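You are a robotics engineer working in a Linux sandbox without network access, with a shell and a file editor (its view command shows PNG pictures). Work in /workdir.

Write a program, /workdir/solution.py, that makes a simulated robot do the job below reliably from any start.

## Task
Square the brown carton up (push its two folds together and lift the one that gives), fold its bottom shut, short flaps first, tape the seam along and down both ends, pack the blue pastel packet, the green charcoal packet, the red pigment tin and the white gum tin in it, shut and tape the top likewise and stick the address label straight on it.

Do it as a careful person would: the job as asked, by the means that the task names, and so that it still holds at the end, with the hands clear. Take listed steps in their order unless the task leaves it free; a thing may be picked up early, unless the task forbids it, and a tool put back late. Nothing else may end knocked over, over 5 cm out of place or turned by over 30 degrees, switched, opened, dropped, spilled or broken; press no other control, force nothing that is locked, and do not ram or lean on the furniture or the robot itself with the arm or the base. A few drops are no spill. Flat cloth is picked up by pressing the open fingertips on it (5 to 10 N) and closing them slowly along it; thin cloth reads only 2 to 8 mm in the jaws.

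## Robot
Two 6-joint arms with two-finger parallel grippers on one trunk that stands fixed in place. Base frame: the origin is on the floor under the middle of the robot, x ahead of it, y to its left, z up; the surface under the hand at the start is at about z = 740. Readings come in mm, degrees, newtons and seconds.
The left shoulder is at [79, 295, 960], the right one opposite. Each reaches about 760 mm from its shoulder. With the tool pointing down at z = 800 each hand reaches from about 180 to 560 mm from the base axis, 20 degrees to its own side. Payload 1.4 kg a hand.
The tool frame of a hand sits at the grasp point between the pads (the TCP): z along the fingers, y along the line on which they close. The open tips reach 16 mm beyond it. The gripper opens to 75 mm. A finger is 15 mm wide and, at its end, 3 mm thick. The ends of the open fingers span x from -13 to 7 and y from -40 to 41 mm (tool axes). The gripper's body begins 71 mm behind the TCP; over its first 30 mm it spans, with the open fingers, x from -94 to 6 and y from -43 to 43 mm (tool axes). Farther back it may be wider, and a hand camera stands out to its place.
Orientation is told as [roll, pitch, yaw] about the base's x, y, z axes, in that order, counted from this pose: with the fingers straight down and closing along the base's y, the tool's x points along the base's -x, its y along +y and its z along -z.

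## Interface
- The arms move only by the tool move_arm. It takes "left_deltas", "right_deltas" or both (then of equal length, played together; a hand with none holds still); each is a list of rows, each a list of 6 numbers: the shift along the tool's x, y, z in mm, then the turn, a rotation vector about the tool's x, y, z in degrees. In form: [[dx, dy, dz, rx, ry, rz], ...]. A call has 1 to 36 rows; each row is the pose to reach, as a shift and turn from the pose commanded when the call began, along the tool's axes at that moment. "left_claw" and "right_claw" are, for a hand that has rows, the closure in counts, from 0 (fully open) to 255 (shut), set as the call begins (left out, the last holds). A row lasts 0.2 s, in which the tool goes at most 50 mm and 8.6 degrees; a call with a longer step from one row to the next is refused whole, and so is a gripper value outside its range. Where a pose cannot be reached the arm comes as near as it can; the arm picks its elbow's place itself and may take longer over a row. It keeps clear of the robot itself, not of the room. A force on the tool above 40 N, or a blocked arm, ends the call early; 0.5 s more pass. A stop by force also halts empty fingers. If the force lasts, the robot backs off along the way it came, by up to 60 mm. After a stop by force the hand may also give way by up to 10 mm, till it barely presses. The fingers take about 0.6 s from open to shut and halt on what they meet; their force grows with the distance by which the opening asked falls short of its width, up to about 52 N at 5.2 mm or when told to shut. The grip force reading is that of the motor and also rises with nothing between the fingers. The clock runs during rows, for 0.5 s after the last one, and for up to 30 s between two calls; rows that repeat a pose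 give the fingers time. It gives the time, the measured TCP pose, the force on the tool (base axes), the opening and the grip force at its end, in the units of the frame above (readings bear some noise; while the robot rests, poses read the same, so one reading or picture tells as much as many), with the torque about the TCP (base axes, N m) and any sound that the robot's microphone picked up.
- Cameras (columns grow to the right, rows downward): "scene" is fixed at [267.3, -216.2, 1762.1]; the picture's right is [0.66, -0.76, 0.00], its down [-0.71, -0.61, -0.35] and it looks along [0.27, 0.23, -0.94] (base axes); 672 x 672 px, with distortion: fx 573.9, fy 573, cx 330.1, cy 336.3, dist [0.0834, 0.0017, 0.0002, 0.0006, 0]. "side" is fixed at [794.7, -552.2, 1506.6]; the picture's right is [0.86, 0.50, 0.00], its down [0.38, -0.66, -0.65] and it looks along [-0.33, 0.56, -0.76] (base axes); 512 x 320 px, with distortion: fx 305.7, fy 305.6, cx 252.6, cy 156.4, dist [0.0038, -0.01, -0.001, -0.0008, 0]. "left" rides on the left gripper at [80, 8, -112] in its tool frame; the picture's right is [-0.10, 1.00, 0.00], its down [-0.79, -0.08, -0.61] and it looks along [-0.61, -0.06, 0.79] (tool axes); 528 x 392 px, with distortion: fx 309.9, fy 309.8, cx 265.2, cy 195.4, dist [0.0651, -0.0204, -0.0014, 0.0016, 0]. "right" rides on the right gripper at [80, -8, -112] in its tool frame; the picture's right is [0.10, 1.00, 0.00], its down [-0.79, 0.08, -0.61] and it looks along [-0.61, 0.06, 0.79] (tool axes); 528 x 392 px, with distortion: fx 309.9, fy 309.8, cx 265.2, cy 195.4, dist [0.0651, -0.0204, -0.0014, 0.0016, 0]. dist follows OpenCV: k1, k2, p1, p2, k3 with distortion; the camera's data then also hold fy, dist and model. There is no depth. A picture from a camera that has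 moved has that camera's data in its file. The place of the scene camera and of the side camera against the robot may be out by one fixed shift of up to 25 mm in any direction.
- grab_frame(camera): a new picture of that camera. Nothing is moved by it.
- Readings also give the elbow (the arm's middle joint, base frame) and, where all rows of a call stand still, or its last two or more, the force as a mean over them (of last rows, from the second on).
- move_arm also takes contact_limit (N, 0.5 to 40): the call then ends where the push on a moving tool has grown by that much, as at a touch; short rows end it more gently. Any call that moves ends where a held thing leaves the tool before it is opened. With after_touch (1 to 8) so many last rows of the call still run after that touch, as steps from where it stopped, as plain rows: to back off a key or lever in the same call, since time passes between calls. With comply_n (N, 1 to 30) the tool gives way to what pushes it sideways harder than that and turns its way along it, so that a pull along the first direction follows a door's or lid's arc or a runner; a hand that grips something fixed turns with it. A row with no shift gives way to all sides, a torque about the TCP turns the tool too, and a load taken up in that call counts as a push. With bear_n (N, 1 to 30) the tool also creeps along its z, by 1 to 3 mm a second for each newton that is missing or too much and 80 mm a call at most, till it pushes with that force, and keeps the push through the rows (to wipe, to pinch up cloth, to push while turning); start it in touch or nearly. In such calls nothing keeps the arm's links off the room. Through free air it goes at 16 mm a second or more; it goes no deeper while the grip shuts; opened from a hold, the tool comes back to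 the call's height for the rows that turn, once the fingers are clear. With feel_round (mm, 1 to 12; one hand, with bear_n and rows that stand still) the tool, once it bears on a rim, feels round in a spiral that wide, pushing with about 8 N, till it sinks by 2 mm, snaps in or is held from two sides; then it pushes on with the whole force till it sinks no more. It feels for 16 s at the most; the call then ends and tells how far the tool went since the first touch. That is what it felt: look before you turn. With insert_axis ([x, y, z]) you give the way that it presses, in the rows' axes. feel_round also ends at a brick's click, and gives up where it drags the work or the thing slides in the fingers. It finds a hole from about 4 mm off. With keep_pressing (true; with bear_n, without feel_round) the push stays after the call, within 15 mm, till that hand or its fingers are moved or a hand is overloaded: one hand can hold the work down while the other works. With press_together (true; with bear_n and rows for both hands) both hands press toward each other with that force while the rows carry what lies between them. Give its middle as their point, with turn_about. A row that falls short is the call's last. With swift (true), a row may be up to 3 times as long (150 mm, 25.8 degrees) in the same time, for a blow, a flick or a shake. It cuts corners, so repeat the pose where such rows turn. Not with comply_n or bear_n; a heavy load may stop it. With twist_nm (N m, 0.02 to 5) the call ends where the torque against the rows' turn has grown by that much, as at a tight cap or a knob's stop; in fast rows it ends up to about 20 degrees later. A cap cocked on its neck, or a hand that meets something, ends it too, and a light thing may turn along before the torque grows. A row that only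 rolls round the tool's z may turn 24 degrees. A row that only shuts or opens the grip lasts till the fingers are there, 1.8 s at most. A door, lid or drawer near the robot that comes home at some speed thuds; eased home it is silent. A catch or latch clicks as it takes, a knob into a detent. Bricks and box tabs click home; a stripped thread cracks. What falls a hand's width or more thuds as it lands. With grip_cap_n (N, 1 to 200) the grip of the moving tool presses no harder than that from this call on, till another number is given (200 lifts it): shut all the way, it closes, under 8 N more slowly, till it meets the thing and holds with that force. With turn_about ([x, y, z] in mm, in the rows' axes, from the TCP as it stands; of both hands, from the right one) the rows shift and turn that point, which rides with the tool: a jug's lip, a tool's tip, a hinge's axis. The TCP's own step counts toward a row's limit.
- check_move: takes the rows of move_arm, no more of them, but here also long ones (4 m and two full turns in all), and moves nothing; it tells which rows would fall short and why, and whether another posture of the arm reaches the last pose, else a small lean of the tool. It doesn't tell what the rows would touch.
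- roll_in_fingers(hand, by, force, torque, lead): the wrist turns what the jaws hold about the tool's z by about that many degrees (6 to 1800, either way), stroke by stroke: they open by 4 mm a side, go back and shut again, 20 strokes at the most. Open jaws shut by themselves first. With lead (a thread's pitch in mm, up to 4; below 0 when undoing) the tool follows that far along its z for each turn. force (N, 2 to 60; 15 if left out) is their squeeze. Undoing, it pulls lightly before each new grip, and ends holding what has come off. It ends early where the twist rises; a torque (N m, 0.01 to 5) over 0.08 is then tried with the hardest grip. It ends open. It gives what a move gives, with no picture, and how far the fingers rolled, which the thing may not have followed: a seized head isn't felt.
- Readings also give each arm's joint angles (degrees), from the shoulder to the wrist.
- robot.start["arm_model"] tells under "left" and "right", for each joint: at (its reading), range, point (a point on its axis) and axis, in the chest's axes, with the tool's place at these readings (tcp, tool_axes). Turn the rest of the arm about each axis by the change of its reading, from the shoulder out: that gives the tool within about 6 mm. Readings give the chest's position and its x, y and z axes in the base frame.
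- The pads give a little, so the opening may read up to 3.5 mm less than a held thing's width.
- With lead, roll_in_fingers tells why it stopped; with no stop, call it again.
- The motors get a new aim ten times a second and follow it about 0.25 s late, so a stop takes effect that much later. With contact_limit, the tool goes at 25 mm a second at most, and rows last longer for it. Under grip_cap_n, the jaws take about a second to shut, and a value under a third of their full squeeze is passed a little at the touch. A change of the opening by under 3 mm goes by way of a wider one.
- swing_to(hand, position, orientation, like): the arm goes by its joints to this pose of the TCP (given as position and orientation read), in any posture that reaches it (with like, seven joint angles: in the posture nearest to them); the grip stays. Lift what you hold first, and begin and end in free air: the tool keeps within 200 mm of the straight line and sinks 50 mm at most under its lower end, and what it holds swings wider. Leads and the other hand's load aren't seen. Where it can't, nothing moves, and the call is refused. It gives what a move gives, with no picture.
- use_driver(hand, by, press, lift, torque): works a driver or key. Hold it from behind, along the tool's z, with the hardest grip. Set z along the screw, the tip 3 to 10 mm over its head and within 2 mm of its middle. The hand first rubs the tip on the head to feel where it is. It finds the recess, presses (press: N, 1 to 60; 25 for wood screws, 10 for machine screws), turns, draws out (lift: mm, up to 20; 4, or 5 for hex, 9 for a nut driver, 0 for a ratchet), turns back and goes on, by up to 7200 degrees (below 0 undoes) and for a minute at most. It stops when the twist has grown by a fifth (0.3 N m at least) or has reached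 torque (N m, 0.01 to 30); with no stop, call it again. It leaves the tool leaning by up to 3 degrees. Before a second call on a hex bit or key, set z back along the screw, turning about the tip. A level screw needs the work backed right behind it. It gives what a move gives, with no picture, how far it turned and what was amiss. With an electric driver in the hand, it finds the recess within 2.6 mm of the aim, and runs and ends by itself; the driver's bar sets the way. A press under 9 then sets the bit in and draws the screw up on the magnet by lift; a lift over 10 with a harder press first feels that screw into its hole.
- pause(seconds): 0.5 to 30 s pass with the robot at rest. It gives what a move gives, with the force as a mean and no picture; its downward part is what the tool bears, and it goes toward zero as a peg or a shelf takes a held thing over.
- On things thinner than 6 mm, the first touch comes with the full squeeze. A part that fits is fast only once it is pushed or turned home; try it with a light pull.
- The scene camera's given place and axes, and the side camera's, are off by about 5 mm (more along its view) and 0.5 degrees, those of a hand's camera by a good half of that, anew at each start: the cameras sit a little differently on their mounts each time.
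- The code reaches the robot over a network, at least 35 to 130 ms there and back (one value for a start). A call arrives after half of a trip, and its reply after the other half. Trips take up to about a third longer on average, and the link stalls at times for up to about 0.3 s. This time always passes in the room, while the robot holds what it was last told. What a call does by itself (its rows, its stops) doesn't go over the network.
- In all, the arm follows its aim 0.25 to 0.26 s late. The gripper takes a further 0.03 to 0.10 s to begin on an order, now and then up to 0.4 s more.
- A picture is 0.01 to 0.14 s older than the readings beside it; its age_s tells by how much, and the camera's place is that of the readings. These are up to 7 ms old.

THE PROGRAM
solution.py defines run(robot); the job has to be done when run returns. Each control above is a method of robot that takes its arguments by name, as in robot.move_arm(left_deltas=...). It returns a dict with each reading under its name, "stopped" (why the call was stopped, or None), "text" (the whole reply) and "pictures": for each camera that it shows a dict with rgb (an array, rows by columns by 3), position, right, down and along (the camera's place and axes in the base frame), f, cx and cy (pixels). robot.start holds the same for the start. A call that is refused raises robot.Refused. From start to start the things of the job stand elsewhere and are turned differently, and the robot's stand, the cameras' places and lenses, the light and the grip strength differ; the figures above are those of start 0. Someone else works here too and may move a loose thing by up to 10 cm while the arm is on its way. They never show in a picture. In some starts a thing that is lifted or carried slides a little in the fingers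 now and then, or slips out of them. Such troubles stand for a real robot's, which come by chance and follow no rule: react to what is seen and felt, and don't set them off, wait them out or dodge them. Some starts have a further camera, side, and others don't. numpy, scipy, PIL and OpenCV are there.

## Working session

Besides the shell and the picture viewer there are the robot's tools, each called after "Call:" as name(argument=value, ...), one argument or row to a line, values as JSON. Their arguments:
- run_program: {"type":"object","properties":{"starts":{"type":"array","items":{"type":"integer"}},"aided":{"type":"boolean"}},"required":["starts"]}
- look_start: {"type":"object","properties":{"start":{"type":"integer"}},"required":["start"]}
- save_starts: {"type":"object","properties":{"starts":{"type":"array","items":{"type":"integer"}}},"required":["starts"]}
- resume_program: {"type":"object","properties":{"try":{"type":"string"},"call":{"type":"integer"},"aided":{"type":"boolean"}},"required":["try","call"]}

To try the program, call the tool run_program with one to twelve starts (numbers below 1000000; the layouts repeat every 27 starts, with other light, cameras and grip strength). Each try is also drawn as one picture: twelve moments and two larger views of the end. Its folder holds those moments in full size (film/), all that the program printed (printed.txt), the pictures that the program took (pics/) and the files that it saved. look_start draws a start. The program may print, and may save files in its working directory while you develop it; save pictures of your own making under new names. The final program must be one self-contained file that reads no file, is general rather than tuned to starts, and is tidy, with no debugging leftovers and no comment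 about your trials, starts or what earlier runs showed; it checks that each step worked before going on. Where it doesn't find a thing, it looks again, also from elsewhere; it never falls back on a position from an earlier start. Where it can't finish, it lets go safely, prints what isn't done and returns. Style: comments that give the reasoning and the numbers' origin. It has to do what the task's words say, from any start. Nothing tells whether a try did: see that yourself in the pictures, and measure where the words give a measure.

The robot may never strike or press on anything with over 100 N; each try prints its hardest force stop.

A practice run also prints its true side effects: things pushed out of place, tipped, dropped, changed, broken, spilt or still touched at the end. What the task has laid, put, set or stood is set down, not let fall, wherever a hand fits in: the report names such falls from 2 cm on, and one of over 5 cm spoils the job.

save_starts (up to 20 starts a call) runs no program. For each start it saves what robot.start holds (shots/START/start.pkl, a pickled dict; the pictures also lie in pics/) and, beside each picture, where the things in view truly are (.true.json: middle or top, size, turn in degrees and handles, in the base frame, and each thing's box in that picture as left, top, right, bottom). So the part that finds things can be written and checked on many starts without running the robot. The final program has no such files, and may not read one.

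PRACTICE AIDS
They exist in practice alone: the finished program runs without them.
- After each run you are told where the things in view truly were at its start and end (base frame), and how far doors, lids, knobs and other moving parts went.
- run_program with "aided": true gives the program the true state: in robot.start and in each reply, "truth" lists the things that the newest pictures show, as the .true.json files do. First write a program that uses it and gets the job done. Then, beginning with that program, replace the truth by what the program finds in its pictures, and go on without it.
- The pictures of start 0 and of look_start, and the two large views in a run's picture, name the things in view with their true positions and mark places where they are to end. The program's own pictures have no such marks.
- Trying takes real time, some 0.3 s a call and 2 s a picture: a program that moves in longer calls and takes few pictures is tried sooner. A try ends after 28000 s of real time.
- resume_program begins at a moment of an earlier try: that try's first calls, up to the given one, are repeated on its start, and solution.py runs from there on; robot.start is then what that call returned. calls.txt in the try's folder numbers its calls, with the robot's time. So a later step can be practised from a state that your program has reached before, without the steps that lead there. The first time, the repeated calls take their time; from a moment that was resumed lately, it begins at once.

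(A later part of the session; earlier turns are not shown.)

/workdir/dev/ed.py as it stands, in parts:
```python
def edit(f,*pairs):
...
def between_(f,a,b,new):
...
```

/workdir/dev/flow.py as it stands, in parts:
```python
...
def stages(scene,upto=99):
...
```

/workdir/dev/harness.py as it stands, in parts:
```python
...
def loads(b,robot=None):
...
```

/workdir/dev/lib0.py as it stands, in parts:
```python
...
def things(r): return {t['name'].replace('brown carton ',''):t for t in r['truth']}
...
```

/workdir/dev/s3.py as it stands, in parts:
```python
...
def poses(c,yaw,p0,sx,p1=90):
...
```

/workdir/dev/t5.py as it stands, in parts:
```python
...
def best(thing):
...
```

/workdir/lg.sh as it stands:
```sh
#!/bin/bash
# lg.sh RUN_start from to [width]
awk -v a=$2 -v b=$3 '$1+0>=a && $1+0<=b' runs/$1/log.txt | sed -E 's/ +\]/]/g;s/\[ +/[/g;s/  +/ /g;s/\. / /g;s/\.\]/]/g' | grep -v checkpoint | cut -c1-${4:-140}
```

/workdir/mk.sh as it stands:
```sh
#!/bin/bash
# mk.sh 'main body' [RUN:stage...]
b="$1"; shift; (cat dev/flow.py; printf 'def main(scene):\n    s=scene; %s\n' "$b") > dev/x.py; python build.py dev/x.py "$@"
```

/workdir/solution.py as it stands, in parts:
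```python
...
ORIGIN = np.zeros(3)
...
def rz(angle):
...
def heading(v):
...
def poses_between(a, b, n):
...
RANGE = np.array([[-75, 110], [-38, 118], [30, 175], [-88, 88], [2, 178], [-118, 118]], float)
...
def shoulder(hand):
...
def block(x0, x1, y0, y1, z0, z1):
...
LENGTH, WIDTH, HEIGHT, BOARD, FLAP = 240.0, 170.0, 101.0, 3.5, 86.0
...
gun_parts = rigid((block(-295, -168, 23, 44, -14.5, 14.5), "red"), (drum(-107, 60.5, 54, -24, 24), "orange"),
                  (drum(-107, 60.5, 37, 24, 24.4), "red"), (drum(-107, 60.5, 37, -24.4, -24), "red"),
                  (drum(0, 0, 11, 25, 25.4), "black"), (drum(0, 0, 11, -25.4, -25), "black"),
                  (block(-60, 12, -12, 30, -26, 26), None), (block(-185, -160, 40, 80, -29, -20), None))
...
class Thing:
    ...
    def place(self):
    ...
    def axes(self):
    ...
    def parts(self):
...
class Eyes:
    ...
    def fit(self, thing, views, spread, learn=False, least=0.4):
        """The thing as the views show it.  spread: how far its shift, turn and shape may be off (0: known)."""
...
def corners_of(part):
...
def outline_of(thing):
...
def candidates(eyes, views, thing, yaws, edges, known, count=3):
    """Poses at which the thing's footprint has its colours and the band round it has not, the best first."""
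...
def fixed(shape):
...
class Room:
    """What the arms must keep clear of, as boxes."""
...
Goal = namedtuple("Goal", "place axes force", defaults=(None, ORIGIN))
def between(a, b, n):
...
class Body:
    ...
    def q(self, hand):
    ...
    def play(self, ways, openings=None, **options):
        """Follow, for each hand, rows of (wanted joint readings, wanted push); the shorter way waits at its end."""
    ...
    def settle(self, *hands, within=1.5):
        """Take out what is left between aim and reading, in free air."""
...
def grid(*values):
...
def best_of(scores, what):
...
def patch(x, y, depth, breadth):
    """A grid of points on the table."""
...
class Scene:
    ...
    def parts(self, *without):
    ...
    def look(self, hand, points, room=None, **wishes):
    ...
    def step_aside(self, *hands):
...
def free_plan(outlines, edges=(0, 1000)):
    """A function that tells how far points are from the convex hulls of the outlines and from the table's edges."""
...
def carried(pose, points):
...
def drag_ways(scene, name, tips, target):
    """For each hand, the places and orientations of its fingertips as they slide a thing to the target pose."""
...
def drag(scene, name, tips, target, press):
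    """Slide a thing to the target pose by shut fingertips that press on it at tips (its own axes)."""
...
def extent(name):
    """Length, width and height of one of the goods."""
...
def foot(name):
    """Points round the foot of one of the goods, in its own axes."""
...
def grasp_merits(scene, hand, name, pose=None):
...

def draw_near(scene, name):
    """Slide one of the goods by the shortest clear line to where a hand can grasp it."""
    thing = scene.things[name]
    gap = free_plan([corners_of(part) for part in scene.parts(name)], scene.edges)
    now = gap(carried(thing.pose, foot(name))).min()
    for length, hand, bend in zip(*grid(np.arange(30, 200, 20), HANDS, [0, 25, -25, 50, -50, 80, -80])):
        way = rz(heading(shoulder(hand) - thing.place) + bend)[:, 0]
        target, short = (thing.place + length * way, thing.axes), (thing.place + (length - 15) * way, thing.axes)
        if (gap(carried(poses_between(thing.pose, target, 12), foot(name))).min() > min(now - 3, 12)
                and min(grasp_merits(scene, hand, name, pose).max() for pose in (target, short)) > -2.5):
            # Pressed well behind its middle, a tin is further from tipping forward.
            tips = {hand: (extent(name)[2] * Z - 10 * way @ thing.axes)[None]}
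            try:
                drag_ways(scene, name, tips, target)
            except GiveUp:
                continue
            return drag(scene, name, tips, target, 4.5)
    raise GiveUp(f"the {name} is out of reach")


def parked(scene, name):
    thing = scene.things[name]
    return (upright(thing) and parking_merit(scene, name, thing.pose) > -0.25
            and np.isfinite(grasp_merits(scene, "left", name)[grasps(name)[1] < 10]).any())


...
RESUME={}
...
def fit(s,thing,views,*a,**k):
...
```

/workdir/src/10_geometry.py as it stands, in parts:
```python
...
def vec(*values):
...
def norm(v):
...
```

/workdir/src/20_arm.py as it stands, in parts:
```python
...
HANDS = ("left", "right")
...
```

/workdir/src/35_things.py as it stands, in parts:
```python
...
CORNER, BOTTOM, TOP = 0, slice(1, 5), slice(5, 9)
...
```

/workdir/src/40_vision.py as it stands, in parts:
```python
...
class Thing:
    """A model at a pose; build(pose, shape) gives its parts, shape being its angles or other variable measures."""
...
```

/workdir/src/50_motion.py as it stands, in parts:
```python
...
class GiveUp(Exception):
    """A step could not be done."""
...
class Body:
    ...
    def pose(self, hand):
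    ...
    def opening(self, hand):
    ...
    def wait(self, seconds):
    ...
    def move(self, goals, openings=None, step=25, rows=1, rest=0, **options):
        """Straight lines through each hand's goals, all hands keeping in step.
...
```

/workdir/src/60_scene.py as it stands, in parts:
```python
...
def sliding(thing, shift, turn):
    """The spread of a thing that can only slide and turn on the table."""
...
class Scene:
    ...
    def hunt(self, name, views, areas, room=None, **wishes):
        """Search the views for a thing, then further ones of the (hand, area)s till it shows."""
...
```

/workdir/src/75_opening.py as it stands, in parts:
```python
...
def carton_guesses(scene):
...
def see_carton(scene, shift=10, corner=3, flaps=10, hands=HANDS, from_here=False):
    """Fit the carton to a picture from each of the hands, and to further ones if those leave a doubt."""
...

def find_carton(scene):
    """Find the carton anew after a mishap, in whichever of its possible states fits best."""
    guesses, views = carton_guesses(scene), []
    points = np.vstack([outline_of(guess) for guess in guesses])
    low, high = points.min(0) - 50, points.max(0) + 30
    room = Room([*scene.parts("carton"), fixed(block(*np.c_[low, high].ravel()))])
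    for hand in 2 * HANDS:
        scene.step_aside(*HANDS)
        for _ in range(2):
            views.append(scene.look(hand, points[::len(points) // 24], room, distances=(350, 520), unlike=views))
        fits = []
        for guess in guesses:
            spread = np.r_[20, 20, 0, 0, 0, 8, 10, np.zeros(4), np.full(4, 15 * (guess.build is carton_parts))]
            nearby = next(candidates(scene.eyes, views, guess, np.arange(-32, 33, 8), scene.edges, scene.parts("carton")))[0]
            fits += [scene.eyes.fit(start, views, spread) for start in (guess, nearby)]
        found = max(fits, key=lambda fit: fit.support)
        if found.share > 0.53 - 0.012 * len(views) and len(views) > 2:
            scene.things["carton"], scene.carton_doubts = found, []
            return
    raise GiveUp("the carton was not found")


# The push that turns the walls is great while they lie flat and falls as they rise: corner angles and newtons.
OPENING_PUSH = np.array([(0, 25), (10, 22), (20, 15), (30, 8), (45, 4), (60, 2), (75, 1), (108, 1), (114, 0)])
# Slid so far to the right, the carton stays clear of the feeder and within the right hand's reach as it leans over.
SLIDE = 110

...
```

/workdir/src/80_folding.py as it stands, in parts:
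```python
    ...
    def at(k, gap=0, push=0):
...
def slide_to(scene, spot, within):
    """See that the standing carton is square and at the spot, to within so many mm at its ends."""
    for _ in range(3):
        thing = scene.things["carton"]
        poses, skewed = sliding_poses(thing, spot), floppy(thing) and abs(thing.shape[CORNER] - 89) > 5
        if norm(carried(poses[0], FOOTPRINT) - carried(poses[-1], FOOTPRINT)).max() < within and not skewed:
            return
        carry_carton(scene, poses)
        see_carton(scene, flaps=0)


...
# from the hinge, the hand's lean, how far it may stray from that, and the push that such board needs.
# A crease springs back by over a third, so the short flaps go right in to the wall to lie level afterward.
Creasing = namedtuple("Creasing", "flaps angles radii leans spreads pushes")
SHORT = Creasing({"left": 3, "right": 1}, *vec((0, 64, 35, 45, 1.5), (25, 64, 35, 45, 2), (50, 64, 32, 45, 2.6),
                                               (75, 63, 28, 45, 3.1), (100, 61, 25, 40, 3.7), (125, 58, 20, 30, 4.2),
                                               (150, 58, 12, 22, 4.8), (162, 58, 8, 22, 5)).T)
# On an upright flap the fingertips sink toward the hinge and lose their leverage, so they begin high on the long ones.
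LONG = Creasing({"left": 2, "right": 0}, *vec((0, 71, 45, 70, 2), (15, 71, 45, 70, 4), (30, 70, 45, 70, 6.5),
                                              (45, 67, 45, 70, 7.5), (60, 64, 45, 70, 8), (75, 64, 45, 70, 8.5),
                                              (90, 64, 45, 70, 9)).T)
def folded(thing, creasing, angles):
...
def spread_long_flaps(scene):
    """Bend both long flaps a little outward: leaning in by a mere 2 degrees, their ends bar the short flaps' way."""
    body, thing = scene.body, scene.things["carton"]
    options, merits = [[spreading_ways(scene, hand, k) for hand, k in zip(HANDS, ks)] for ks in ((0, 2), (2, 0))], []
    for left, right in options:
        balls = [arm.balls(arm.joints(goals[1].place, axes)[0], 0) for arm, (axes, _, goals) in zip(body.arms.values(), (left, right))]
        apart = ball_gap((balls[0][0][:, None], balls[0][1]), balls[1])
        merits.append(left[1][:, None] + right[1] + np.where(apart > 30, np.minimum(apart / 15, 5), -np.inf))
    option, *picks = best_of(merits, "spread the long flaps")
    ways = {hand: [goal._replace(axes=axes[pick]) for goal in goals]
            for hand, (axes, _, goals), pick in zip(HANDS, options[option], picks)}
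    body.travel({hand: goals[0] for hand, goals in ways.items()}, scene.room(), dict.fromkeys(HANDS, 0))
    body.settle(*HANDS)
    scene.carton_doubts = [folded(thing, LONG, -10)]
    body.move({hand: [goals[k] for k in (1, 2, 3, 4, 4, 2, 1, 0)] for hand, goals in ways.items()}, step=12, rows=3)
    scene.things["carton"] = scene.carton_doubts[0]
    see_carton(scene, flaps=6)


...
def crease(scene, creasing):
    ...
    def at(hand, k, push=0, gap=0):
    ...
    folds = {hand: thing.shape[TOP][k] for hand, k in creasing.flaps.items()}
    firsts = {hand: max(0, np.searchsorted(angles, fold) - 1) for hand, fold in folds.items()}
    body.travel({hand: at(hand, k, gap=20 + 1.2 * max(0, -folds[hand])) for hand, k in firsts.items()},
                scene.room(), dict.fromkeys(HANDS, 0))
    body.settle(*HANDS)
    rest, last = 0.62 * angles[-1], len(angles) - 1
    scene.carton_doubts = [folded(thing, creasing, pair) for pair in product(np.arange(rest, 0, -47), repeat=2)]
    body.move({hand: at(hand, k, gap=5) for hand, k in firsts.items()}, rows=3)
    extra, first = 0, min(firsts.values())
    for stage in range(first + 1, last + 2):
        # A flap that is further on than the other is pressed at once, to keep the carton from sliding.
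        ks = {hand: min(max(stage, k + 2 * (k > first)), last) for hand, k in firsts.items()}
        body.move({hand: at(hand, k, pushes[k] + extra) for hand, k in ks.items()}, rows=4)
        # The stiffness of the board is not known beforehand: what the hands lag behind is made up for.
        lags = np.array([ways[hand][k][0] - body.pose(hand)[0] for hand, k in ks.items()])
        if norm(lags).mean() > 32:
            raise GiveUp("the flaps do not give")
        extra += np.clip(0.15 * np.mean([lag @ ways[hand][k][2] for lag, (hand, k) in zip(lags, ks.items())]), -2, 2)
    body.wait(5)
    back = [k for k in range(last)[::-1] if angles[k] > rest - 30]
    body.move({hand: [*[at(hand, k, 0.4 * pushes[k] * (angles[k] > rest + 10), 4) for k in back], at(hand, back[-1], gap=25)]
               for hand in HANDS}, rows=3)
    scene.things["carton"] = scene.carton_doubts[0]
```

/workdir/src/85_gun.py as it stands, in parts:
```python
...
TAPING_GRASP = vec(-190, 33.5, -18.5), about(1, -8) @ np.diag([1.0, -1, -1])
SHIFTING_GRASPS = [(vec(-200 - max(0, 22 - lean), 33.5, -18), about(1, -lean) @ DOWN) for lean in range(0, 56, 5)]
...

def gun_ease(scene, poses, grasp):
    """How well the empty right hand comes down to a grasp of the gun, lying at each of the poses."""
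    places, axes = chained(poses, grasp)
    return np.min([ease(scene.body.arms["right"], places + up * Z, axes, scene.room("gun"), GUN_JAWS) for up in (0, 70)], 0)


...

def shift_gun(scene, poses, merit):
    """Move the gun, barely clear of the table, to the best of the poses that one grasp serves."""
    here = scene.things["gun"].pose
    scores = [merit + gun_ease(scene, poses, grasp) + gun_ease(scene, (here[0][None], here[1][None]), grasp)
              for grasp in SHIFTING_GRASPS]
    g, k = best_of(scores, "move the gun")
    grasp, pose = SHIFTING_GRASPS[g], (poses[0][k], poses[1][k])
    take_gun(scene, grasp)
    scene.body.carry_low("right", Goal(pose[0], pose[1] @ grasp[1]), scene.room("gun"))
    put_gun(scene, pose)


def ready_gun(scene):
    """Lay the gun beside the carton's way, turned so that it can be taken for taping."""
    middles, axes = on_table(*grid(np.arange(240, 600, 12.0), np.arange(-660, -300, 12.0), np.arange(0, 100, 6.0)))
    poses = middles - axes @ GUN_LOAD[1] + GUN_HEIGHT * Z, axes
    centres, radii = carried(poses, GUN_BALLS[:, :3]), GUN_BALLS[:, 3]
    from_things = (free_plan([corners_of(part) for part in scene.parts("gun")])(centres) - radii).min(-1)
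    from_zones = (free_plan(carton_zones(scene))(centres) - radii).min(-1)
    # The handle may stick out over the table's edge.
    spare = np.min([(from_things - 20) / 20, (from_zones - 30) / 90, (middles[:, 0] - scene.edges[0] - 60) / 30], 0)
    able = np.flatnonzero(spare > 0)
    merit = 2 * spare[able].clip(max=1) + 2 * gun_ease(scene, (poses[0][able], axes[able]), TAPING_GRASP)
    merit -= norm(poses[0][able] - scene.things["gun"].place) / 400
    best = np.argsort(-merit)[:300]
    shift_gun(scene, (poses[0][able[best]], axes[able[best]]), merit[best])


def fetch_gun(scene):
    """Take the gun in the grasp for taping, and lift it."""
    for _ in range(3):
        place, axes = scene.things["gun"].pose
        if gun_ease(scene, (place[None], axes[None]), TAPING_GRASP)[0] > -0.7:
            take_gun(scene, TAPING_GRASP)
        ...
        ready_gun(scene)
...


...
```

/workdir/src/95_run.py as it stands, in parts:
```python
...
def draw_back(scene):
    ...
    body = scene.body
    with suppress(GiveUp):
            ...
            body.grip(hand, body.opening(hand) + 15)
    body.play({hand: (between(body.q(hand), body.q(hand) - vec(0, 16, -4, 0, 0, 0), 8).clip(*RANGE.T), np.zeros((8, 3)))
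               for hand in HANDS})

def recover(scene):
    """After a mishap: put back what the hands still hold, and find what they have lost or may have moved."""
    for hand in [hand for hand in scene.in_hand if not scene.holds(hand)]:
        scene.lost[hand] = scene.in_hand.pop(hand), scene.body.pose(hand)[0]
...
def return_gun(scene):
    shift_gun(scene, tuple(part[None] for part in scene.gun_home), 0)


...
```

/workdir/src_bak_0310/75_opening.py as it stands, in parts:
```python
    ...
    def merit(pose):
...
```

```bash
cd /workdir; cat > /tmp/e1.py <<'EOF'
exec(open('/workdir/dev/ed.py').read())
edit('80_folding.py',
("abs(thing.shape[CORNER] - 89) > 5","abs(thing.shape[CORNER] - 89) > 3.2"),
('''# A crease springs back by over a third, so the short flaps go right in to the wall to lie level afterward.
''','''# A crease springs back by over a third, so the short flaps go right in to the wall to lie level afterward.
# On an upright flap the fingertips sink toward the hinge and lose their leverage, so they begin high up.
'''),
('''SHORT = Creasing({"left": 3, "right": 1}, *vec((0, 64, 35, 45, 1.5), (25, 64, 35, 45, 2), (50, 64, 32, 45, 2.6),
                                               (75, 63, 28, 45, 3.1), (100, 61, 25, 40, 3.7), (125, 58, 20, 30, 4.2),
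                                               (150, 58, 12, 22, 4.8), (162, 58, 8, 22, 5)).T)
# On an upright flap the fingertips sink toward the hinge and lose their leverage, so they begin high on the long ones.
''','''SHORT = Creasing({"left": 3, "right": 1}, *vec((0, 70, 35, 45, 2), (12, 70, 35, 45, 3.3), (25, 69, 35, 45, 3.8),
                                               (50, 67, 32, 45, 4.2), (75, 64, 28, 45, 4.6), (100, 61, 25, 40, 4.9),
                                               (125, 58, 20, 30, 5.2), (150, 58, 12, 22, 5.5), (162, 58, 8, 22, 5.7)).T)
'''))
between_('80_folding.py','    extra, first = 0, min(firsts.values())','    scene.things["carton"] = scene.carton_doubts[0]\n' if False else '    body.wait(5)\n','''    extra, first = np.zeros(2), min(firsts.values())
    for stage in range(first + 1, last + 2):
        # A flap that is further on than the other is pressed at once, to keep the carton from sliding.
        ks = [min(max(stage, k + 2 * (k > first)), last) for k in firsts.values()]
        # The stiffness of the board is not known beforehand: what the hands lag behind is made up for.
        for _ in range(3):
            body.move({hand: at(hand, k, pushes[k] + more) for hand, k, more in zip(HANDS, ks, extra)}, rows=4)
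            lags = np.array([ways[hand][k][0] - body.pose(hand)[0] for hand, k in zip(HANDS, ks)])
            behind = (lags * [ways[hand][k][2] for hand, k in zip(HANDS, ks)]).sum(1)
            extra += np.clip(0.1 * behind + 0.05 * behind.mean(), -2, 2)
            if behind.max() < 16:
                break
        if norm(lags).max() > 34:
            withdraw(range(min(ks))[::-1])
            raise GiveUp("the flaps do not give")
''')
print(open('src/80_folding.py').read()[-2600:])
EOF
python /tmp/e1.py; cat dev/ed.py
```

```text
ints(place - 25 * way, axes)[1] - 6, 0) / 4)
                 for (axes, liking), place, way in zip(cones, places, pushing)]
        ways[hand] = list(zip(places, steer(arm, places, rooms, cones), pushing))
    return ways


def crease(scene, creasing):
    """Bend two opposite flaps at once, so that the two pushes cancel, and hold them till the creases have set."""
    body, thing, ways = scene.body, scene.things["carton"], folding_ways(scene, creasing)
    angles, pushes = creasing.angles, creasing.pushes

    def at(hand, k, push=0, gap=0):
        place, axes, inward = ways[hand][k]
        return Goal(place - gap * inward, axes, push * inward)

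    # A flap may lean outward, or be bent part of the way already.
    folds = {hand: thing.shape[TOP][k] for hand, k in creasing.flaps.items()}
    firsts = {hand: max(0, np.searchsorted(angles, fold) - 1) for hand, fold in folds.items()}
    body.travel({hand: at(hand, k, gap=20 + 1.2 * max(0, -folds[hand])) for hand, k in firsts.items()},
                scene.room(), dict.fromkeys(HANDS, 0))
    body.settle(*HANDS)
    rest, last = 0.62 * angles[-1], len(angles) - 1
    scene.carton_doubts = [folded(thing, creasing, pair) for pair in product(np.arange(rest, 0, -47), repeat=2)]
    body.move({hand: at(hand, k, gap=5) for hand, k in firsts.items()}, rows=3)
    extra, first = np.zeros(2), min(firsts.values())
    for stage in range(first + 1, last + 2):
        # A flap that is further on than the other is pressed at once, to keep the carton from sliding.
        ks = [min(max(stage, k + 2 * (k > first)), last) for k in firsts.values()]
        # The stiffness of the board is not known beforehand: what the hands lag behind is made up for.
        for _ in range(3):
            body.move({hand: at(hand, k, pushes[k] + more) for hand, k, more in zip(HANDS, ks, extra)}, rows=4)
            lags = np.array([ways[hand][k][0] - body.pose(hand)[0] for hand, k in zip(HANDS, ks)])
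            behind = (lags * [ways[hand][k][2] for hand, k in zip(HANDS, ks)]).sum(1)
            extra += np.clip(0.1 * behind + 0.05 * behind.mean(), -2, 2)
            if behind.max() < 16:
                break
        if norm(lags).max() > 34:
            withdraw(range(min(ks))[::-1])
            raise GiveUp("the flaps do not give")
    body.wait(5)
    back = [k for k in range(last)[::-1] if angles[k] > rest - 30]
    body.move({hand: [*[at(hand, k, 0.4 * pushes[k] * (angles[k] > rest + 10), 4) for k in back], at(hand, back[-1], gap=25)]
               for hand in HANDS}, rows=3)
    scene.things["carton"] = scene.carton_doubts[0]

def edit(f,*pairs):
    p='/workdir/src/'+f; s=open(p).read()
    for a,b in pairs:
        assert s.count(a)>=1,(f,a); s=s.replace(a,b)
    open(p,'w').write(s)
def between_(f,a,b,new):
    p='/workdir/src/'+f; s=open(p).read(); i=s.index(a); j=s.index(b,i) if b else len(s); open(p,'w').write(s[:i]+new+s[j:])
```

```bash
cd /workdir; python dev/t31.py 074 075 076 078 079 080 081 082 | cut -c1-150; sed -n 1,60p dev/flow.py | cut -c1-220
```

```text
for n in('spread_long_flaps','draw_near','shift_good','drag','press_open','crease','carry_carton','ready_gun','take_gun','put_gun','recover','find_carton','take_label','tape_seam'): traced(n)
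WATCH[0]=('roll',)
_ag=Body.agree
def agree(s,h):
    a=s.q(h); _ag(s,h); log('agree',h,s.drives[h].sure,s.q(h)-a,s.q(h)-s.drives[h].aim)
Body.agree=agree
_al=Body.allowed
def allowed(s,h,g):
    r=_al(s,h,g); log('allowed',r,s.q('left').round()); return r
Body.allowed=allowed
def lt():
    t=TRUTH.get('address label'); c,R,_=ctruth()
    if not t or c is None: return None
    U=rz(heading(R[:,0])); return 'label',I((t['centre']-c)@U),'yaw',round(wrap(t['yaw']-heading(R[:,0]),180)),'tilt',t['tilt'],t['foot_top_z'],round(NOW[0]-t['t'])
def stages(scene,upto=99):
    for k,(name,f,*d) in enumerate(JOB[:upto]):
        if k>=getattr(scene,'done',0):
            attempt(scene,f,*d); scene.done=k+1; checkpoint(scene,'%02d'%k); pr(scene.body,name,[])
    log(lt())
_ts=tape_shows
def tape_shows(s,h):
    r=_ts(s,h); log('tape_shows',h,r); return rTraceback (most recent call last):
  File "/workdir/dev/t31.py", line 4, in <module>
    L=open(d+'/log.txt',errors='ignore').read().split('\n'); M=[l for l in open(d+'/moves.txt') if l.split()[1].startswith('crease<')]
                                                                           ~~~~^^^^^^^^^^^^^^^^
FileNotFoundError: [Errno 2] No such file or directory: '/workdir/runs/079_start39/moves.txt'
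```

```bash
cd /workdir; sed -i "s/    L=open(d+'\/log.txt'/    if not glob.glob(d+'\/moves.txt'): continue\n    L=open(d+'\/log.txt'/" dev/t31.py; python dev/t31.py 074 075 076 078 079 080 081 082 | cut -c1-150
```

```text
short bottom 43 median [ 3. 12. 11. 11. 12. 12. 12.  7.  7.] 90% [ 5. 15. 16. 14. 17. 24. 35.  9.  9.]
80.0:49 80.6:46 82.9:7 83.6:8 84.3:4 84.7:5 84.9:8 84.9:39 85.1:5 85.2:2 85.3:1 85.3:0 85.5:0 85.7:1 85.8:1 85.9:1 86.0:2 86.3:4 86.6:1 86.8:1 86.9:5 
   87.5 074_start35 316.6 [ 4 15 26 24 20 18 39 24 16] 12 -14
   80.0 074_start51 290.7 [ 4  9 10 10 14 36 52  0] 49 -5
   80.6 075_start51 289.9 [ 2 10  6  8 14 35 53  0] 46 -3
   88.8 076_start51 326.4 [19 45 47 43 34 49 61 62 64] 55 -39
   87.1 082_start61 289.7 [ 4 15 31 37 35 19 41] 7 -14
   84.9 082_start65 253.1 [ 5 14 11 12 26 47] 39 -4
short top 38 median [ 3.  11.   9.5  7.5  7.  10.  12.   7.   7. ] 90% [ 4. 18. 28. 31.  9. 14. 14. 11. 11.]
   91.6 074_start32 853.2 [ 2 26 53 74  0] 38 -1
   92.4 074_start32 907.9 [ 3 26 52 74  0] 38 0
   92.3 074_start32 983.4 [ 4 26 53 74  0] 36 -2
   92.5 074_start32 1060.1 [ 3 26 53 75  0] 37 0
long bottom 38 median [3.  6.5 7.  8.5 6.  9.  7.  7.  0. ] 90% [ 5.  9.  9. 10.  9. 14. 10.  9.  0.]
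   84.4 074_start35 620.3 [ 3 25 25 22 18 19 37 13 14] 27 -14
long top 37 median [ 4.  7.  8.  7. 10. 12.  8.  8.  0.] 90% [ 5. 10. 12. 12. 13. 19. 10. 11.  0.]
```

```bash
cd /workdir; cat > /tmp/e2.py <<'EOF'
exec(open('/workdir/dev/ed.py').read())
edit('80_folding.py',
("            if behind.max() < 16:\n","            if behind.max() < 16 or angles[min(ks)] > 55:\n"),
("            withdraw(range(min(ks))[::-1])\n","            withdraw(range(max(ks))[::-1])\n"),
('''    back = [k for k in range(last)[::-1] if angles[k] > rest - 30]
    body.move({hand: [*[at(hand, k, 0.4 * pushes[k] * (angles[k] > rest + 10), 4) for k in back], at(hand, back[-1], gap=25)]
               for hand in HANDS}, rows=3)
''','''    withdraw([k for k in range(last)[::-1] if angles[k] > rest - 30])
'''),
('''        return Goal(place - gap * inward, axes, push * inward)

    # A flap may''','''        return Goal(place - gap * inward, axes, push * inward)

    def withdraw(ks):
        body.move({hand: [*[at(hand, k, 0.4 * pushes[k] * (angles[k] > rest + 10), 4) for k in ks], at(hand, ks[-1], gap=25)]
                   for hand in HANDS}, rows=3)

    # A flap may'''),
('''    angles, pushes = creasing.angles, creasing.pushes
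''','''    angles, pushes = creasing.angles, creasing.pushes
    rest, last = 0.62 * angles[-1], len(angles) - 1
'''),
('''    body.settle(*HANDS)
    rest, last = 0.62 * angles[-1], len(angles) - 1
''','''    body.settle(*HANDS)
'''))
between_('95_run.py','    body.play({hand: (between(body.q(hand)','\n\ndef recover','''    hands, carton = HANDS, scene.things.get("carton")
    for _ in range(3):
        body.play({hand: (between(body.q(hand), body.q(hand) - vec(0, 16, -4, 0, 0, 0), 8).clip(*RANGE.T), np.zeros((8, 3)))
                   for hand in hands})
        # A hand that was down in the carton has further to go.
        hands = [hand for hand in hands if carton and norm((body.pose(hand)[0] - carton.place)[:2]) < LENGTH
                 and body.pose(hand)[0][2] < carton.place[2] + HEIGHT / 2 + FLAP + 15]
        if not hands:
            return
''')
edit('95_run.py',('''    shift_gun(scene, tuple(part[None] for part in scene.gun_home), 0)
''','''    if not np.isfinite(shifting_ease(scene, scene.things["gun"].pose, listed(scene.gun_home))).any():
        ready_gun(scene)
    shift_gun(scene, listed(scene.gun_home), 0)
'''))
between_('75_opening.py','def find_carton','\n\n# The push that turns','''def find_carton(scene):
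    """Find the carton anew after a mishap, in whichever of its possible states fits best."""
    guesses, views = carton_guesses(scene), []
    points = np.vstack([outline_of(guess) for guess in guesses])
    low, high = points.min(0) - 50, points.max(0) + 30
    for count, hand in enumerate(3 * HANDS):
        if count == 2:
            # It may have been dragged off, so the search is widened to all of the space where it is worked on.
            points = np.vstack([points, patch(400, -200, 300, 620) + 150 * Z])
            low, high = np.minimum(low, (220, -480, 0)), np.maximum(high, (600, 100, 0))
        room = Room([*scene.parts("carton"), fixed(block(*np.c_[low, high].ravel()))])
        scene.step_aside(*HANDS)
        for _ in range(2):
            views.append(scene.look(hand, points[np.r_[:len(points):len(points) // 24, -12:0]], room,
                                    distances=(350, 520), unlike=views))
        fits, yaws = [], np.arange(-32, 33, 8) if count < 2 else np.arange(-88, 89, 8)
        for guess in guesses:
            spread = np.r_[20, 20, 0, 0, 0, 8, 10, np.zeros(4), np.full(4, 15 * (guess.build is carton_parts))]
            nearby = candidates(scene.eyes, views, guess, yaws, scene.edges, scene.parts("carton"), 1 if count < 2 else 4)
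            fits += [scene.eyes.fit(start, views, spread) for start in (guess, *(thing for thing, _ in nearby))]
        found = max(fits, key=lambda fit: fit.support)
        if found.share > max(0.53 - 0.012 * len(views), 0.42) and len(views) > 2:
            scene.things["carton"], scene.carton_doubts = found, []
            return
    raise GiveUp("the carton was not found")
''')
between_('70_goods.py','def draw_near','\n\ndef parked','''def draw_near(scene, name, rim, top, press, graspable):
    """Slide a thing, pressed at its top, by the shortest clear line to a pose in which it is graspable for a hand."""
    thing = scene.things[name]
    gap = free_plan([corners_of(part) for part in scene.parts(name)], scene.edges)
    now = gap(carried(thing.pose, rim)).min()
    for length, hand, bend in zip(*grid(np.arange(30, 240, 20), HANDS, [0, 25, -25, 50, -50, 80, -80])):
        way = rz(heading(shoulder(hand) - thing.place) + bend)[:, 0]
        target, short = (thing.place + length * way, thing.axes), (thing.place + (length - 15) * way, thing.axes)
        if (gap(carried(poses_between(thing.pose, target, 12), rim)).min() > min(now - 3, 12)
                and graspable(hand, target) and graspable(hand, short)):
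            # Pressed well behind its middle, a tin is further from tipping forward.
            tips = {hand: (top - 10 * way @ thing.axes)[None]}
            try:
                drag_ways(scene, name, tips, target)
            except GiveUp:
                continue
            return drag(scene, name, tips, target, press)
    raise GiveUp(f"the {name} is out of reach")
''')
edit('70_goods.py',("            draw_near(scene, name)\n",'''            draw_near(scene, name, foot(name), extent(name)[2] * Z, 4.5,
                      lambda hand, pose: grasp_merits(scene, hand, name, pose).max() > -2.5)
'''))
between_('85_gun.py','def shift_gun','    grasp, pose = SHIFTING','''def shifting_ease(scene, start, poses):
    """How well each of the shifting grasps takes the gun from the start to each of the poses."""
    return np.array([gun_ease(scene, poses, grasp) + gun_ease(scene, listed(start), grasp) for grasp in SHIFTING_GRASPS])


def shift_gun(scene, poses, merit):
    """Move the gun, barely clear of the table, to the best of the poses that one grasp serves."""
    g, k = best_of(merit + shifting_ease(scene, scene.things["gun"].pose, poses), "move the gun")
''')
edit('85_gun.py',('''    """Lay the gun beside the carton's way, turned so that it can be taken for taping."""
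''','''    """Lay the gun beside the carton's way, turned so that it can be taken for taping."""
    def graspable(hand, pose):
        return hand == "right" and np.isfinite(shifting_ease(scene, pose, listed(pose))).sum() > 1

    if not np.isfinite(shifting_ease(scene, scene.things["gun"].pose, listed(scene.things["gun"].pose))).any():
        # It has slipped from the fingers and landed out of reach; the side of its roll is flat enough to slide it by.
        draw_near(scene, "gun", np.vstack([corners_of(part) for part in gun_parts((ORIGIN, np.eye(3)), ())]),
                  vec(-107, 60.5, 24), 10, graspable)
'''),
('''    shift_gun(scene, (poses[0][able[best]], axes[able[best]]), merit[best])
''','''    poses, merit = (poses[0][able[best]], axes[able[best]]), merit[best]
    # From there it has to be brought back to where it is kept.
    shift_gun(scene, poses, merit + shifting_ease(scene, scene.gun_home or scene.things["gun"].pose, poses).max(0).clip(min=-9) / 4)
'''),
('''        place, axes = scene.things["gun"].pose
        if gun_ease(scene, (place[None], axes[None]), TAPING_GRASP)[0] > -0.7:''','''        if gun_ease(scene, listed(scene.things["gun"].pose), TAPING_GRASP)[0] > -0.7:'''),
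('''def gun_ease(''','''def listed(pose):
    return pose[0][None], pose[1][None]


def gun_ease('''))
EOF
python /tmp/e2.py; ./mk.sh "stages(s)"; python -m pyflakes solution.py 2>/dev/null | head; grep -aE '!|STOP' runs/082_start56/log.txt | head -20; grep -aE '!|STOP' runs/082_start61/log.txt | head; grep -aE '!|STOP' runs/082_start63/log.txt runs/082_start86/log.txt runs/082_start60/log.txt| cut -c1-220
```

```text
148.9 ! shift_good the red tin was no longer in its place
1036.1 STOP stopped in row 14 (right hand): the held thing left the tool; the commanded pose is now the measured one [] [array([ 18.,  24.,   0.,  76.,  81.,  65., -56.]), array([-22.,  44.,   0.,  58.,  37.,  63.,  55.])]
1036.1 ! tape_seam a move through free air was stopped
1060.1 ! ready_gun no posture was found to move the gun
1060.1 ! tape_seam no posture was found to move the gun
1067.0 ! ready_gun no posture was found to move the gun
1067.0 ! tape_seam no posture was found to move the gun
1073.3 ! ready_gun no posture was found to move the gun
1073.3 ! tape_seam no posture was found to move the gun
1079.8 ! ready_gun no posture was found to move the gun
1079.8 ! tape_seam no posture was found to move the gun
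311.5 ! crease the flaps do not give
418.0 ! find_carton the carton was not found
418.0 ! recover the carton was not found
553.8 ! find_carton the carton was not found
553.8 ! recover the carton was not found
693.4 ! find_carton the carton was not found
693.4 ! recover the carton was not found
836.8 ! find_carton the carton was not found
836.8 ! recover the carton was not found
runs/082_start63/log.txt:142.7 ! shift_good the white tin was no longer in its place
runs/082_start63/log.txt:247.5 STOP stopped in row 9 (left hand): the force on the tool passed its limit at 40 N (the readings are from after the stop); the commanded pose is now the measured one [] [array([28., 55.,  0.
runs/082_start63/log.txt:247.5 ! press_open a move was stopped: stopped in row 9 (left hand): the force on the tool passed its limit at 40 N (the readings are from after the stop); the commanded pose is now the measured 
runs/082_start86/log.txt:1260.5 STOP None [('right hand out of reach, approached as far as the arm can', "row 11 (row 11: the arm would meet the robot's body; short by 9.0 mm and 2.0 degrees)")] [array([48., 36.,  0., 83
runs/082_start86/log.txt:1262.2 STOP None [('right hand out of reach, approached as far as the arm can', "row 1 (row 1: the arm would meet the robot's body; short by 3.0 mm and 2.0 degrees)")] [array([48., 36.,  0., 83.,
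runs/082_start60/log.txt:211.5 ! press_open the carton was no longer in its place
runs/082_start60/log.txt:796.2 STOP stopped in row 9 (left hand): the held thing left the tool; the commanded pose is now the measured one [] [array([-16.,  31.,   0.,  86.,  59.,  91.,  14.]), array([-50., -12.,   0.,  
```

```bash
cd /workdir; ./lg.sh 082_start63 215 300 200; awk '$1>228&&$1<256' runs/082_start63/moves.txt | cut -c1-260; grep -a -i 'hardest\|force stop' runs/082_start63/printed.txt | head -3; grep -n "1036\.\|104[0-9]\.\|105[0-9]\." runs/082_start56/calls.txt | head -5 | cut -c1-160;  grep -n " 31[0-9]\.\| 32[0-9]\." runs/082_start61/calls.txt | head -12 | cut -c1-160
```

```text
226.8 fit 2 share 0.88 [441.8 -71.3 740] -87.5 moved [1.5 -3.9 0] [2 0 0 0 0 0 0 0 0]
226.8 > press_open 142
230.9 fit 2 share 0.70 [441.8 -71.8 740] -87.3 moved [-0 -0.5 0] [2 0 0 0 0 0 0 0 0]
247.5 STOP stopped in row 9 (left hand): the force on the tool passed its limit at 40 N (the readings are from after the stop); the commanded pose is now the measured one [] [array([28., 55., 0., 84.,
247.5 ! press_open a move was stopped: stopped in row 9 (left hand): the force on the tool passed its limit at 40 N (the readings are from after the stop); the commanded pose is now the measured one
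247.5 > recover
253.7 > find_carton
254.4 agree left True [0.1 0 0.1 -0.1 0 0.1] [0.2 -0.1 1.2 0.2 -0.1 0.2]
255.2 agree right True [-0.3 -0.1 0.4 -0.1 0.4 -0.1] [-0.3 -0 0 -0.3 1.7 1.5]
266.5 fit 2 share 0.78 [477.2 -137.1 740] -90.1 moved [35.4 -65.4 0] [25.5 0 0 0 0 0 0 0 0]
266.5 fit 2 share 0.79 [479.7 -138.6 740] -90.2 moved [-10.3 -18.6 0] [25.5 0 0 0 0 0 0 0 0]
266.5 fit 2 share 0.78 [477.2 -137.1 740] -90.1 moved [35.4 -65.8 0] [25.5 0 0 0 0 0 0 0 0]
266.5 fit 2 share 0.79 [479.7 -138.7 740] -90.2 moved [-10.3 -14.7 0] [25.5 0 0 0 0 0 0 0 0]
266.5 fit 2 share 0.79 [477.1 -137.3 740] -90.1 moved [35.3 -66 0] [25.5 0 0 0 0 0 0 0 0]
266.5 fit 2 share 0.79 [478.8 -138.3 740] -90.2 moved [4.8 -30.3 0] [25.5 0 0 0 0 0 0 0 0]
266.5 fit 2 share 0.00 [441.8 -71.3 740] -87.5 moved [0 0 0] [57 0 0 0 0 0 0 0 0]
266.5 fit 2 share 0.00 [474 -96 740] -87.5 moved [0 0 0] [57 0 0 0 0 0 0 0 0]
266.5 fit 2 share 0.27 [420.7 -146.6 740] -87.9 moved [-25 12.7 0] [83.7 0 0 0 0 0 0 0 0]
266.5 fit 2 share 0.27 [422.2 -146.2 740] -87.9 moved [-47.8 1.8 0] [83.6 0 0 0 0 0 0 0 0]
280.7 fit 4 share 0.72 [477.5 -137.9 740] -90.0 moved [35.8 -66.1 0] [26.3 0 0 0 0 0 0 0 0]
280.7 fit 4 share 0.73 [479.5 -139.8 740] -90.1 moved [1.5 0.2 0] [26.4 0 0 0 0 0 0 0 0]
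280.7 fit 4 share 0.73 [477.6 -137.9 740] -90.0 moved [35.8 -66.6 0] [26.3 0 0 0 0 0 0 0 0]
280.7 fit 4 share 0.73 [479.5 -139.8 740] -90.1 moved [1.5 0.2 0] [26.4 0 0 0 0 0 0 0 0]
280.7 fit 4 share 0.73 [477.8 -138.1 740] -90.0 moved [36 -66.8 0] [26.4 0 0 0 0 0 0 0 0]
280.7 fit 4 share 0.73 [479.4 -140 740] -90.2 moved [5.4 8 0] [26.4 0 0 0 0 0 0 0 0]
280.7 fit 4 share 0.00 [441.8 -71.3 740] -87.5 moved [0 0 0] [57 0 0 0 0 0 0 0 0]
280.7 fit 4 share 0.73 [479.5 -141.3 740] -90.2 moved [5.5 58.7 0] [26.4 0 0 0 0 0 0 0 0]
280.7 fit 4 share 0.12 [420.7 -146.6 740] -87.9 moved [-25 12.7 0] [83.7 0 0 0 0 0 0 0 0]
280.7 fit 4 share 0.00 [474 -276 740] -87.5 moved [0 0 0] [87 0 0 0 0 0 0 0 0]
280.7 > press_open 142
291.1 fit 2 share 0.67 [478.2 -140.8 740] -90.2 moved [0.7 -2.9 0] [26.3 0 0 0 0 0 0 0 0]
230.9 travel<press_open L 434,67,814 e -2,-2,1 F 0,1,3 ft 4,-1,-1 o 75 g 0 lag 12 q3 96; R 454,-374,814 e -1,0,1 F 0,1,3 ft -5,-1,0 o 75 g 0 lag 4 q3 83;
232.9 press_open<square_up L 433,67,765 e -2,-1,2 F 1,0,0 ft -1,0,2 o 44 g 0 lag 10 q3 98; R 456,-376,765 e 0,-2,2 F 1,0,-1 ft 1,-1,2 o 0 g 41 lag 12 q3 85;
234.2 settle<press_open L 435,72,760 e -1,4,-3 F 0,1,0 ft -4,1,1 o 20 g 0 lag 8 q3 97; R 457,-372,762 e 1,1,-1 F 0,1,1 ft 6,0,-1 o 0 g 42 lag 10 q3 86;
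235.1 settle<press_open L 435,65,764 e 0,-3,1 F 1,0,3 ft 0,1,-2 o 0 g 0 lag 22 q3 97; R 455,-375,764 e -1,-2,1 F 0,1,3 ft -5,-1,2 o 0 g 42 lag 4 q3 86;
236.1 settle<press_open L 439,70,763 e 4,2,0 F -1,2,1 ft 1,0,-2 o 0 g 0 lag 12 q3 97; R 455,-372,763 e -1,2,0 F 0,1,-1 ft -5,-1,1 o 0 g 41 lag 8 q3 86;
237.9 press_open<square_up L 434,73,741 e -1,5,-2 F 1,-1,-4 ft -2,0,6 o 0 g 0 lag 21 q3 98; R 454,-370,740 e -2,4,-3 F 0,0,-3 ft 0,-1,3 o 0 g 41 lag 17 q3 87;
240.2 press_open<square_up L 439,51,744 e 3,0,1 F 4,-31,-13 ft -8,30,8 o 0 g 0 lag 103 q3 96; R 455,-346,740 e -1,10,-3 F -2,29,2 ft -3,-29,1 o 0 g 41 lag 139 q3 86;
245.0 press_open<square_up L 440,58,742 e 4,7,-1 F 1,-5,-5 ft -6,7,5 o 0 g 0 lag 14 q3 96; R 445,-217,907 e -3,-16,6 F 0,4,-6 ft -3,-4,5 o 0 g 41 lag 29 q3 92;
247.5 press_open<square_up L 443,-23,743 e 0,0,0 F 0,0,0 ft 6,-1,2 o 0 g 0 lag 0 q3 84; R 455,-303,909 e 0,0,0 F 0,0,-1 ft -2,-2,0 o 0 g 41 lag 0 q3 98;
248.5 draw_back<recover L 442,-23,742 e -1,0,-1 F 0,0,-2 ft 2,-1,2 o 0 g 0 lag 9 q3 84; R 455,-303,909 e 0,0,0 F 1,0,-2 ft 3,-1,0 o 0 g 42 lag 5 q3 98;
249.8 grip<draw_back L 444,-28,746 e 0,-5,3 F 0,0,-3 ft 1,-1,3 o 14 g 0 lag 15 q3 84;
251.2 grip<draw_back R 456,-304,913 e 1,-1,4 F 1,0,-3 ft 4,0,1 o 15 g 0 lag 1 q3 98;
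253.7 draw_back<recover L 454,-36,853 e -7,2,-5 F 0,-1,2 ft 6,-3,-2 o 15 g 0 lag 24 q3 89; R 442,-309,996 e 3,-3,3 F 1,0,0 ft 4,0,2 o 15 g 0 lag 5 q3 102;
577:577 1036.1 s move_arm
580:580 1040.2 s move_arm
581:581 1042.5 s move_arm
582:582 1044.0 s move_arm
583:583 1044.8 s swing_to
162:162 310.0 s move_arm
163:163 311.5 s move_arm
164:164 312.4 s move_arm
165:165 313.8 s move_arm
166:166 315.1 s move_arm
167:167 317.3 s move_arm
168:168 322.1 s move_arm
169:169 326.1 s move_arm
170:170 326.2 s grab_frame
171:171 328.7 s move_arm
172:172 328.7 s grab_frame
```

```bash
cd /workdir; grep -n "def checkpoint" -A28 dev/harness.py | cut -c1-200; grep -n "def run" -A30 dev/harness.py | cut -c1-200; grep -n " 10[56][0-9]\." runs/082_start56/calls.txt | cut -c1-100 | head -30
```

```text
39:def checkpoint(scene,stage):
40-    scene.body.reply={k:v for k,v in scene.body.reply.items() if k!='pictures'}
41-    open('ck_%s_%.2f.bin'%(stage,NOW[0]),'wb').write(dumps(scene)); log('== checkpoint',stage)
42-def restore(robot):
43-    for t,b in sorted(RESUME.items(),key=lambda x:abs(x[0]-robot.start['time_s'])):
44-        if abs(t-robot.start['time_s'])<2: return loads(base64.b64decode(b),robot)
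45-def run(robot):
46-    robot=Spy(robot); scene=restore(robot) or Scene(robot)
47-    try: main(scene)
48-    except Exception: print('FAILED at',NOW[0],traceback.format_exc().strip().split('\n')[-1]); log(' < '.join('%s:%d'%(f.name,f.lineno) for f in traceback.extract_tb(sys.exc_info()[2])[::-1] if f.
49-    open('views.bin','wb').write(dumps((VIEWS,TRUTH)))
50-TN={'blue packet':'blue pastel packet','green packet':'green charcoal packet','red tin':'red pigment tin','white tin':'white gum tin','carton':'brown carton','gun':'red tape gun','label':'address l
51-def traced(name):
52-    f=_G[name]
53-    def g(*a,**k):
54-        log('>',name,*[x for x in a if isinstance(x,(str,int,float))])
55-        try: return f(*a,**k)
56-        except GiveUp as e: log('!',name,e); raise
57-    g.__name__=name; _G[name]=g
58-_fit=Eyes.fit
59-def fit(s,thing,views,*a,**k):
60-    r=_fit(s,thing,views,*a,**k); log('fit',len(views),'share %.2f'%r.share,r.place,'%.1f'%heading(r.axes[:,0]),'moved',r.place-thing.place,r.shape if len(r.shape) else ''); return r
61-if 'NOLOG' not in _G: Eyes.fit=fit
62-def tr(name):
63-    t=TRUTH.get(TN.get(name,name)); return t and (t['centre'],t.get('yaw'),t.get('tilt'),round(NOW[0]-t['t']))
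64-def ctruth():
65-    A=[];B=[];DA=[];DB=[]; T={k[13:]:v for k,v in TRUTH.items() if k.startswith('brown carton ') and v['t']>=NOW[0]-.5}
66-    for s_,(a,w,h,ax) in dict(front=(0,-86.75,50.5,[1,0,0]),back=(0,86.75,50.5,[-1,0,0]),left=(-121.75,0,47,[0,0,-1]),right=(121.75,0,47,[0,0,1])).items():
67-        for e,sg in(('bottom',-1),('top',1)):
45:def run(robot):
46-    robot=Spy(robot); scene=restore(robot) or Scene(robot)
47-    try: main(scene)
48-    except Exception: print('FAILED at',NOW[0],traceback.format_exc().strip().split('\n')[-1]); log(' < '.join('%s:%d'%(f.name,f.lineno) for f in traceback.extract_tb(sys.exc_info()[2])[::-1] if f.
49-    open('views.bin','wb').write(dumps((VIEWS,TRUTH)))
50-TN={'blue packet':'blue pastel packet','green packet':'green charcoal packet','red tin':'red pigment tin','white tin':'white gum tin','carton':'brown carton','gun':'red tape gun','label':'address l
51-def traced(name):
52-    f=_G[name]
53-    def g(*a,**k):
54-        log('>',name,*[x for x in a if isinstance(x,(str,int,float))])
55-        try: return f(*a,**k)
56-        except GiveUp as e: log('!',name,e); raise
57-    g.__name__=name; _G[name]=g
58-_fit=Eyes.fit
59-def fit(s,thing,views,*a,**k):
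60-    r=_fit(s,thing,views,*a,**k); log('fit',len(views),'share %.2f'%r.share,r.place,'%.1f'%heading(r.axes[:,0]),'moved',r.place-thing.place,r.shape if len(r.shape) else ''); return r
61-if 'NOLOG' not in _G: Eyes.fit=fit
62-def tr(name):
63-    t=TRUTH.get(TN.get(name,name)); return t and (t['centre'],t.get('yaw'),t.get('tilt'),round(NOW[0]-t['t']))
64-def ctruth():
65-    A=[];B=[];DA=[];DB=[]; T={k[13:]:v for k,v in TRUTH.items() if k.startswith('brown carton ') and v['t']>=NOW[0]-.5}
66-    for s_,(a,w,h,ax) in dict(front=(0,-86.75,50.5,[1,0,0]),back=(0,86.75,50.5,[-1,0,0]),left=(-121.75,0,47,[0,0,-1]),right=(121.75,0,47,[0,0,1])).items():
67-        for e,sg in(('bottom',-1),('top',1)):
68-            t=T.get('%s %s flap'%(s_,e))
69-            if t:
70-                A.append([a,sg*h,w]);B.append(t['pivot'])
71-                if w: DA.append(np.array(ax)*sg*100); DB.append(np.array(t['axis'])*100)
72-    ang={"".join(w[0] for w in k.split()):round(t["now"],1) for k,t in sorted(T.items()) if "now" in t and k!="back wall" and abs(t["now"])>0.8}
73-    if len(A)<3: return None,None,ang
74-    A=np.array(A,float);B=np.array(B,float); R=Rotation.align_vectors(np.vstack([B-B.mean(0)]+DB),np.vstack([A-A.mean(0)]+DA))[0].as_matrix()
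75-    return B.mean(0)-R@A.mean(0),R,ang
585:585 1050.3 s swing_to
586:586 1054.4 s move_arm
587:587 1054.5 s grab_frame
588:588 1060.1 s move_arm
589:589 1060.1 s grab_frame
590:590 1062.3 s move_arm
591:591 1063.7 s move_arm
592:592 1064.8 s move_arm
593:593 1067.0 s move_arm
594:594 1068.6 s move_arm
595:595 1069.9 s move_arm
```

```bash
cd /workdir; python - <<'EOF'
p='dev/harness.py'; s=open(p).read()
s=s.replace("""        if abs(t-robot.start['time_s'])<2: return loads(base64.b64decode(b),robot)
""","""        if abs(t-robot.start['time_s'])<2: return loads(base64.b64decode(b),robot)
    for t,b in sorted(RESUME.items())[::-1]:
        if t<robot.start['time_s'] and robot.start['time_s']>5:
            s=loads(base64.b64decode(b),robot); s.body.reply=robot.start
            for h,d in s.body.drives.items():
                d.aim=d.sent=s.body.q(h); d.sure=False; d.force=ORIGIN; s.body.arms[h].opening=s.body.opening(h)
            return s
""")
open(p,'w').write(s)
EOF
cat >> dev/flow.py <<'EOF'

def t56(s):
    g=s.things.pop('gun'); s.things['carton'].shape[TOP]=(55,100,55,100); s.step_aside(*HANDS); see_carton(s)
    s.hunt('gun',[],[('right',patch(700,-430,250,250))]*3); stages(s,16)
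def t61(s):
    t=folded(s.things['carton'],LONG,-10); t=Thing(t.build,(vec(390,-139,876),t.axes),t.shape); s.things['carton']=t
    s.carton_doubts=[folded(t,SHORT,pair) for pair in product(np.arange(100,0,-47),repeat=2)]
    recover(s); stages(s,5)
EOF
./mk.sh "t=s.body.reply['time_s']; WATCH[0]=('crease','drag'); t56(s) if t>1000 else t61(s) if t>300 else stages(s,5)" 082_start56:13 082_start61:03
```

```text
resume 082_start56 call 565 t 1015.5
resume 082_start61 call 140 t 262.2
```

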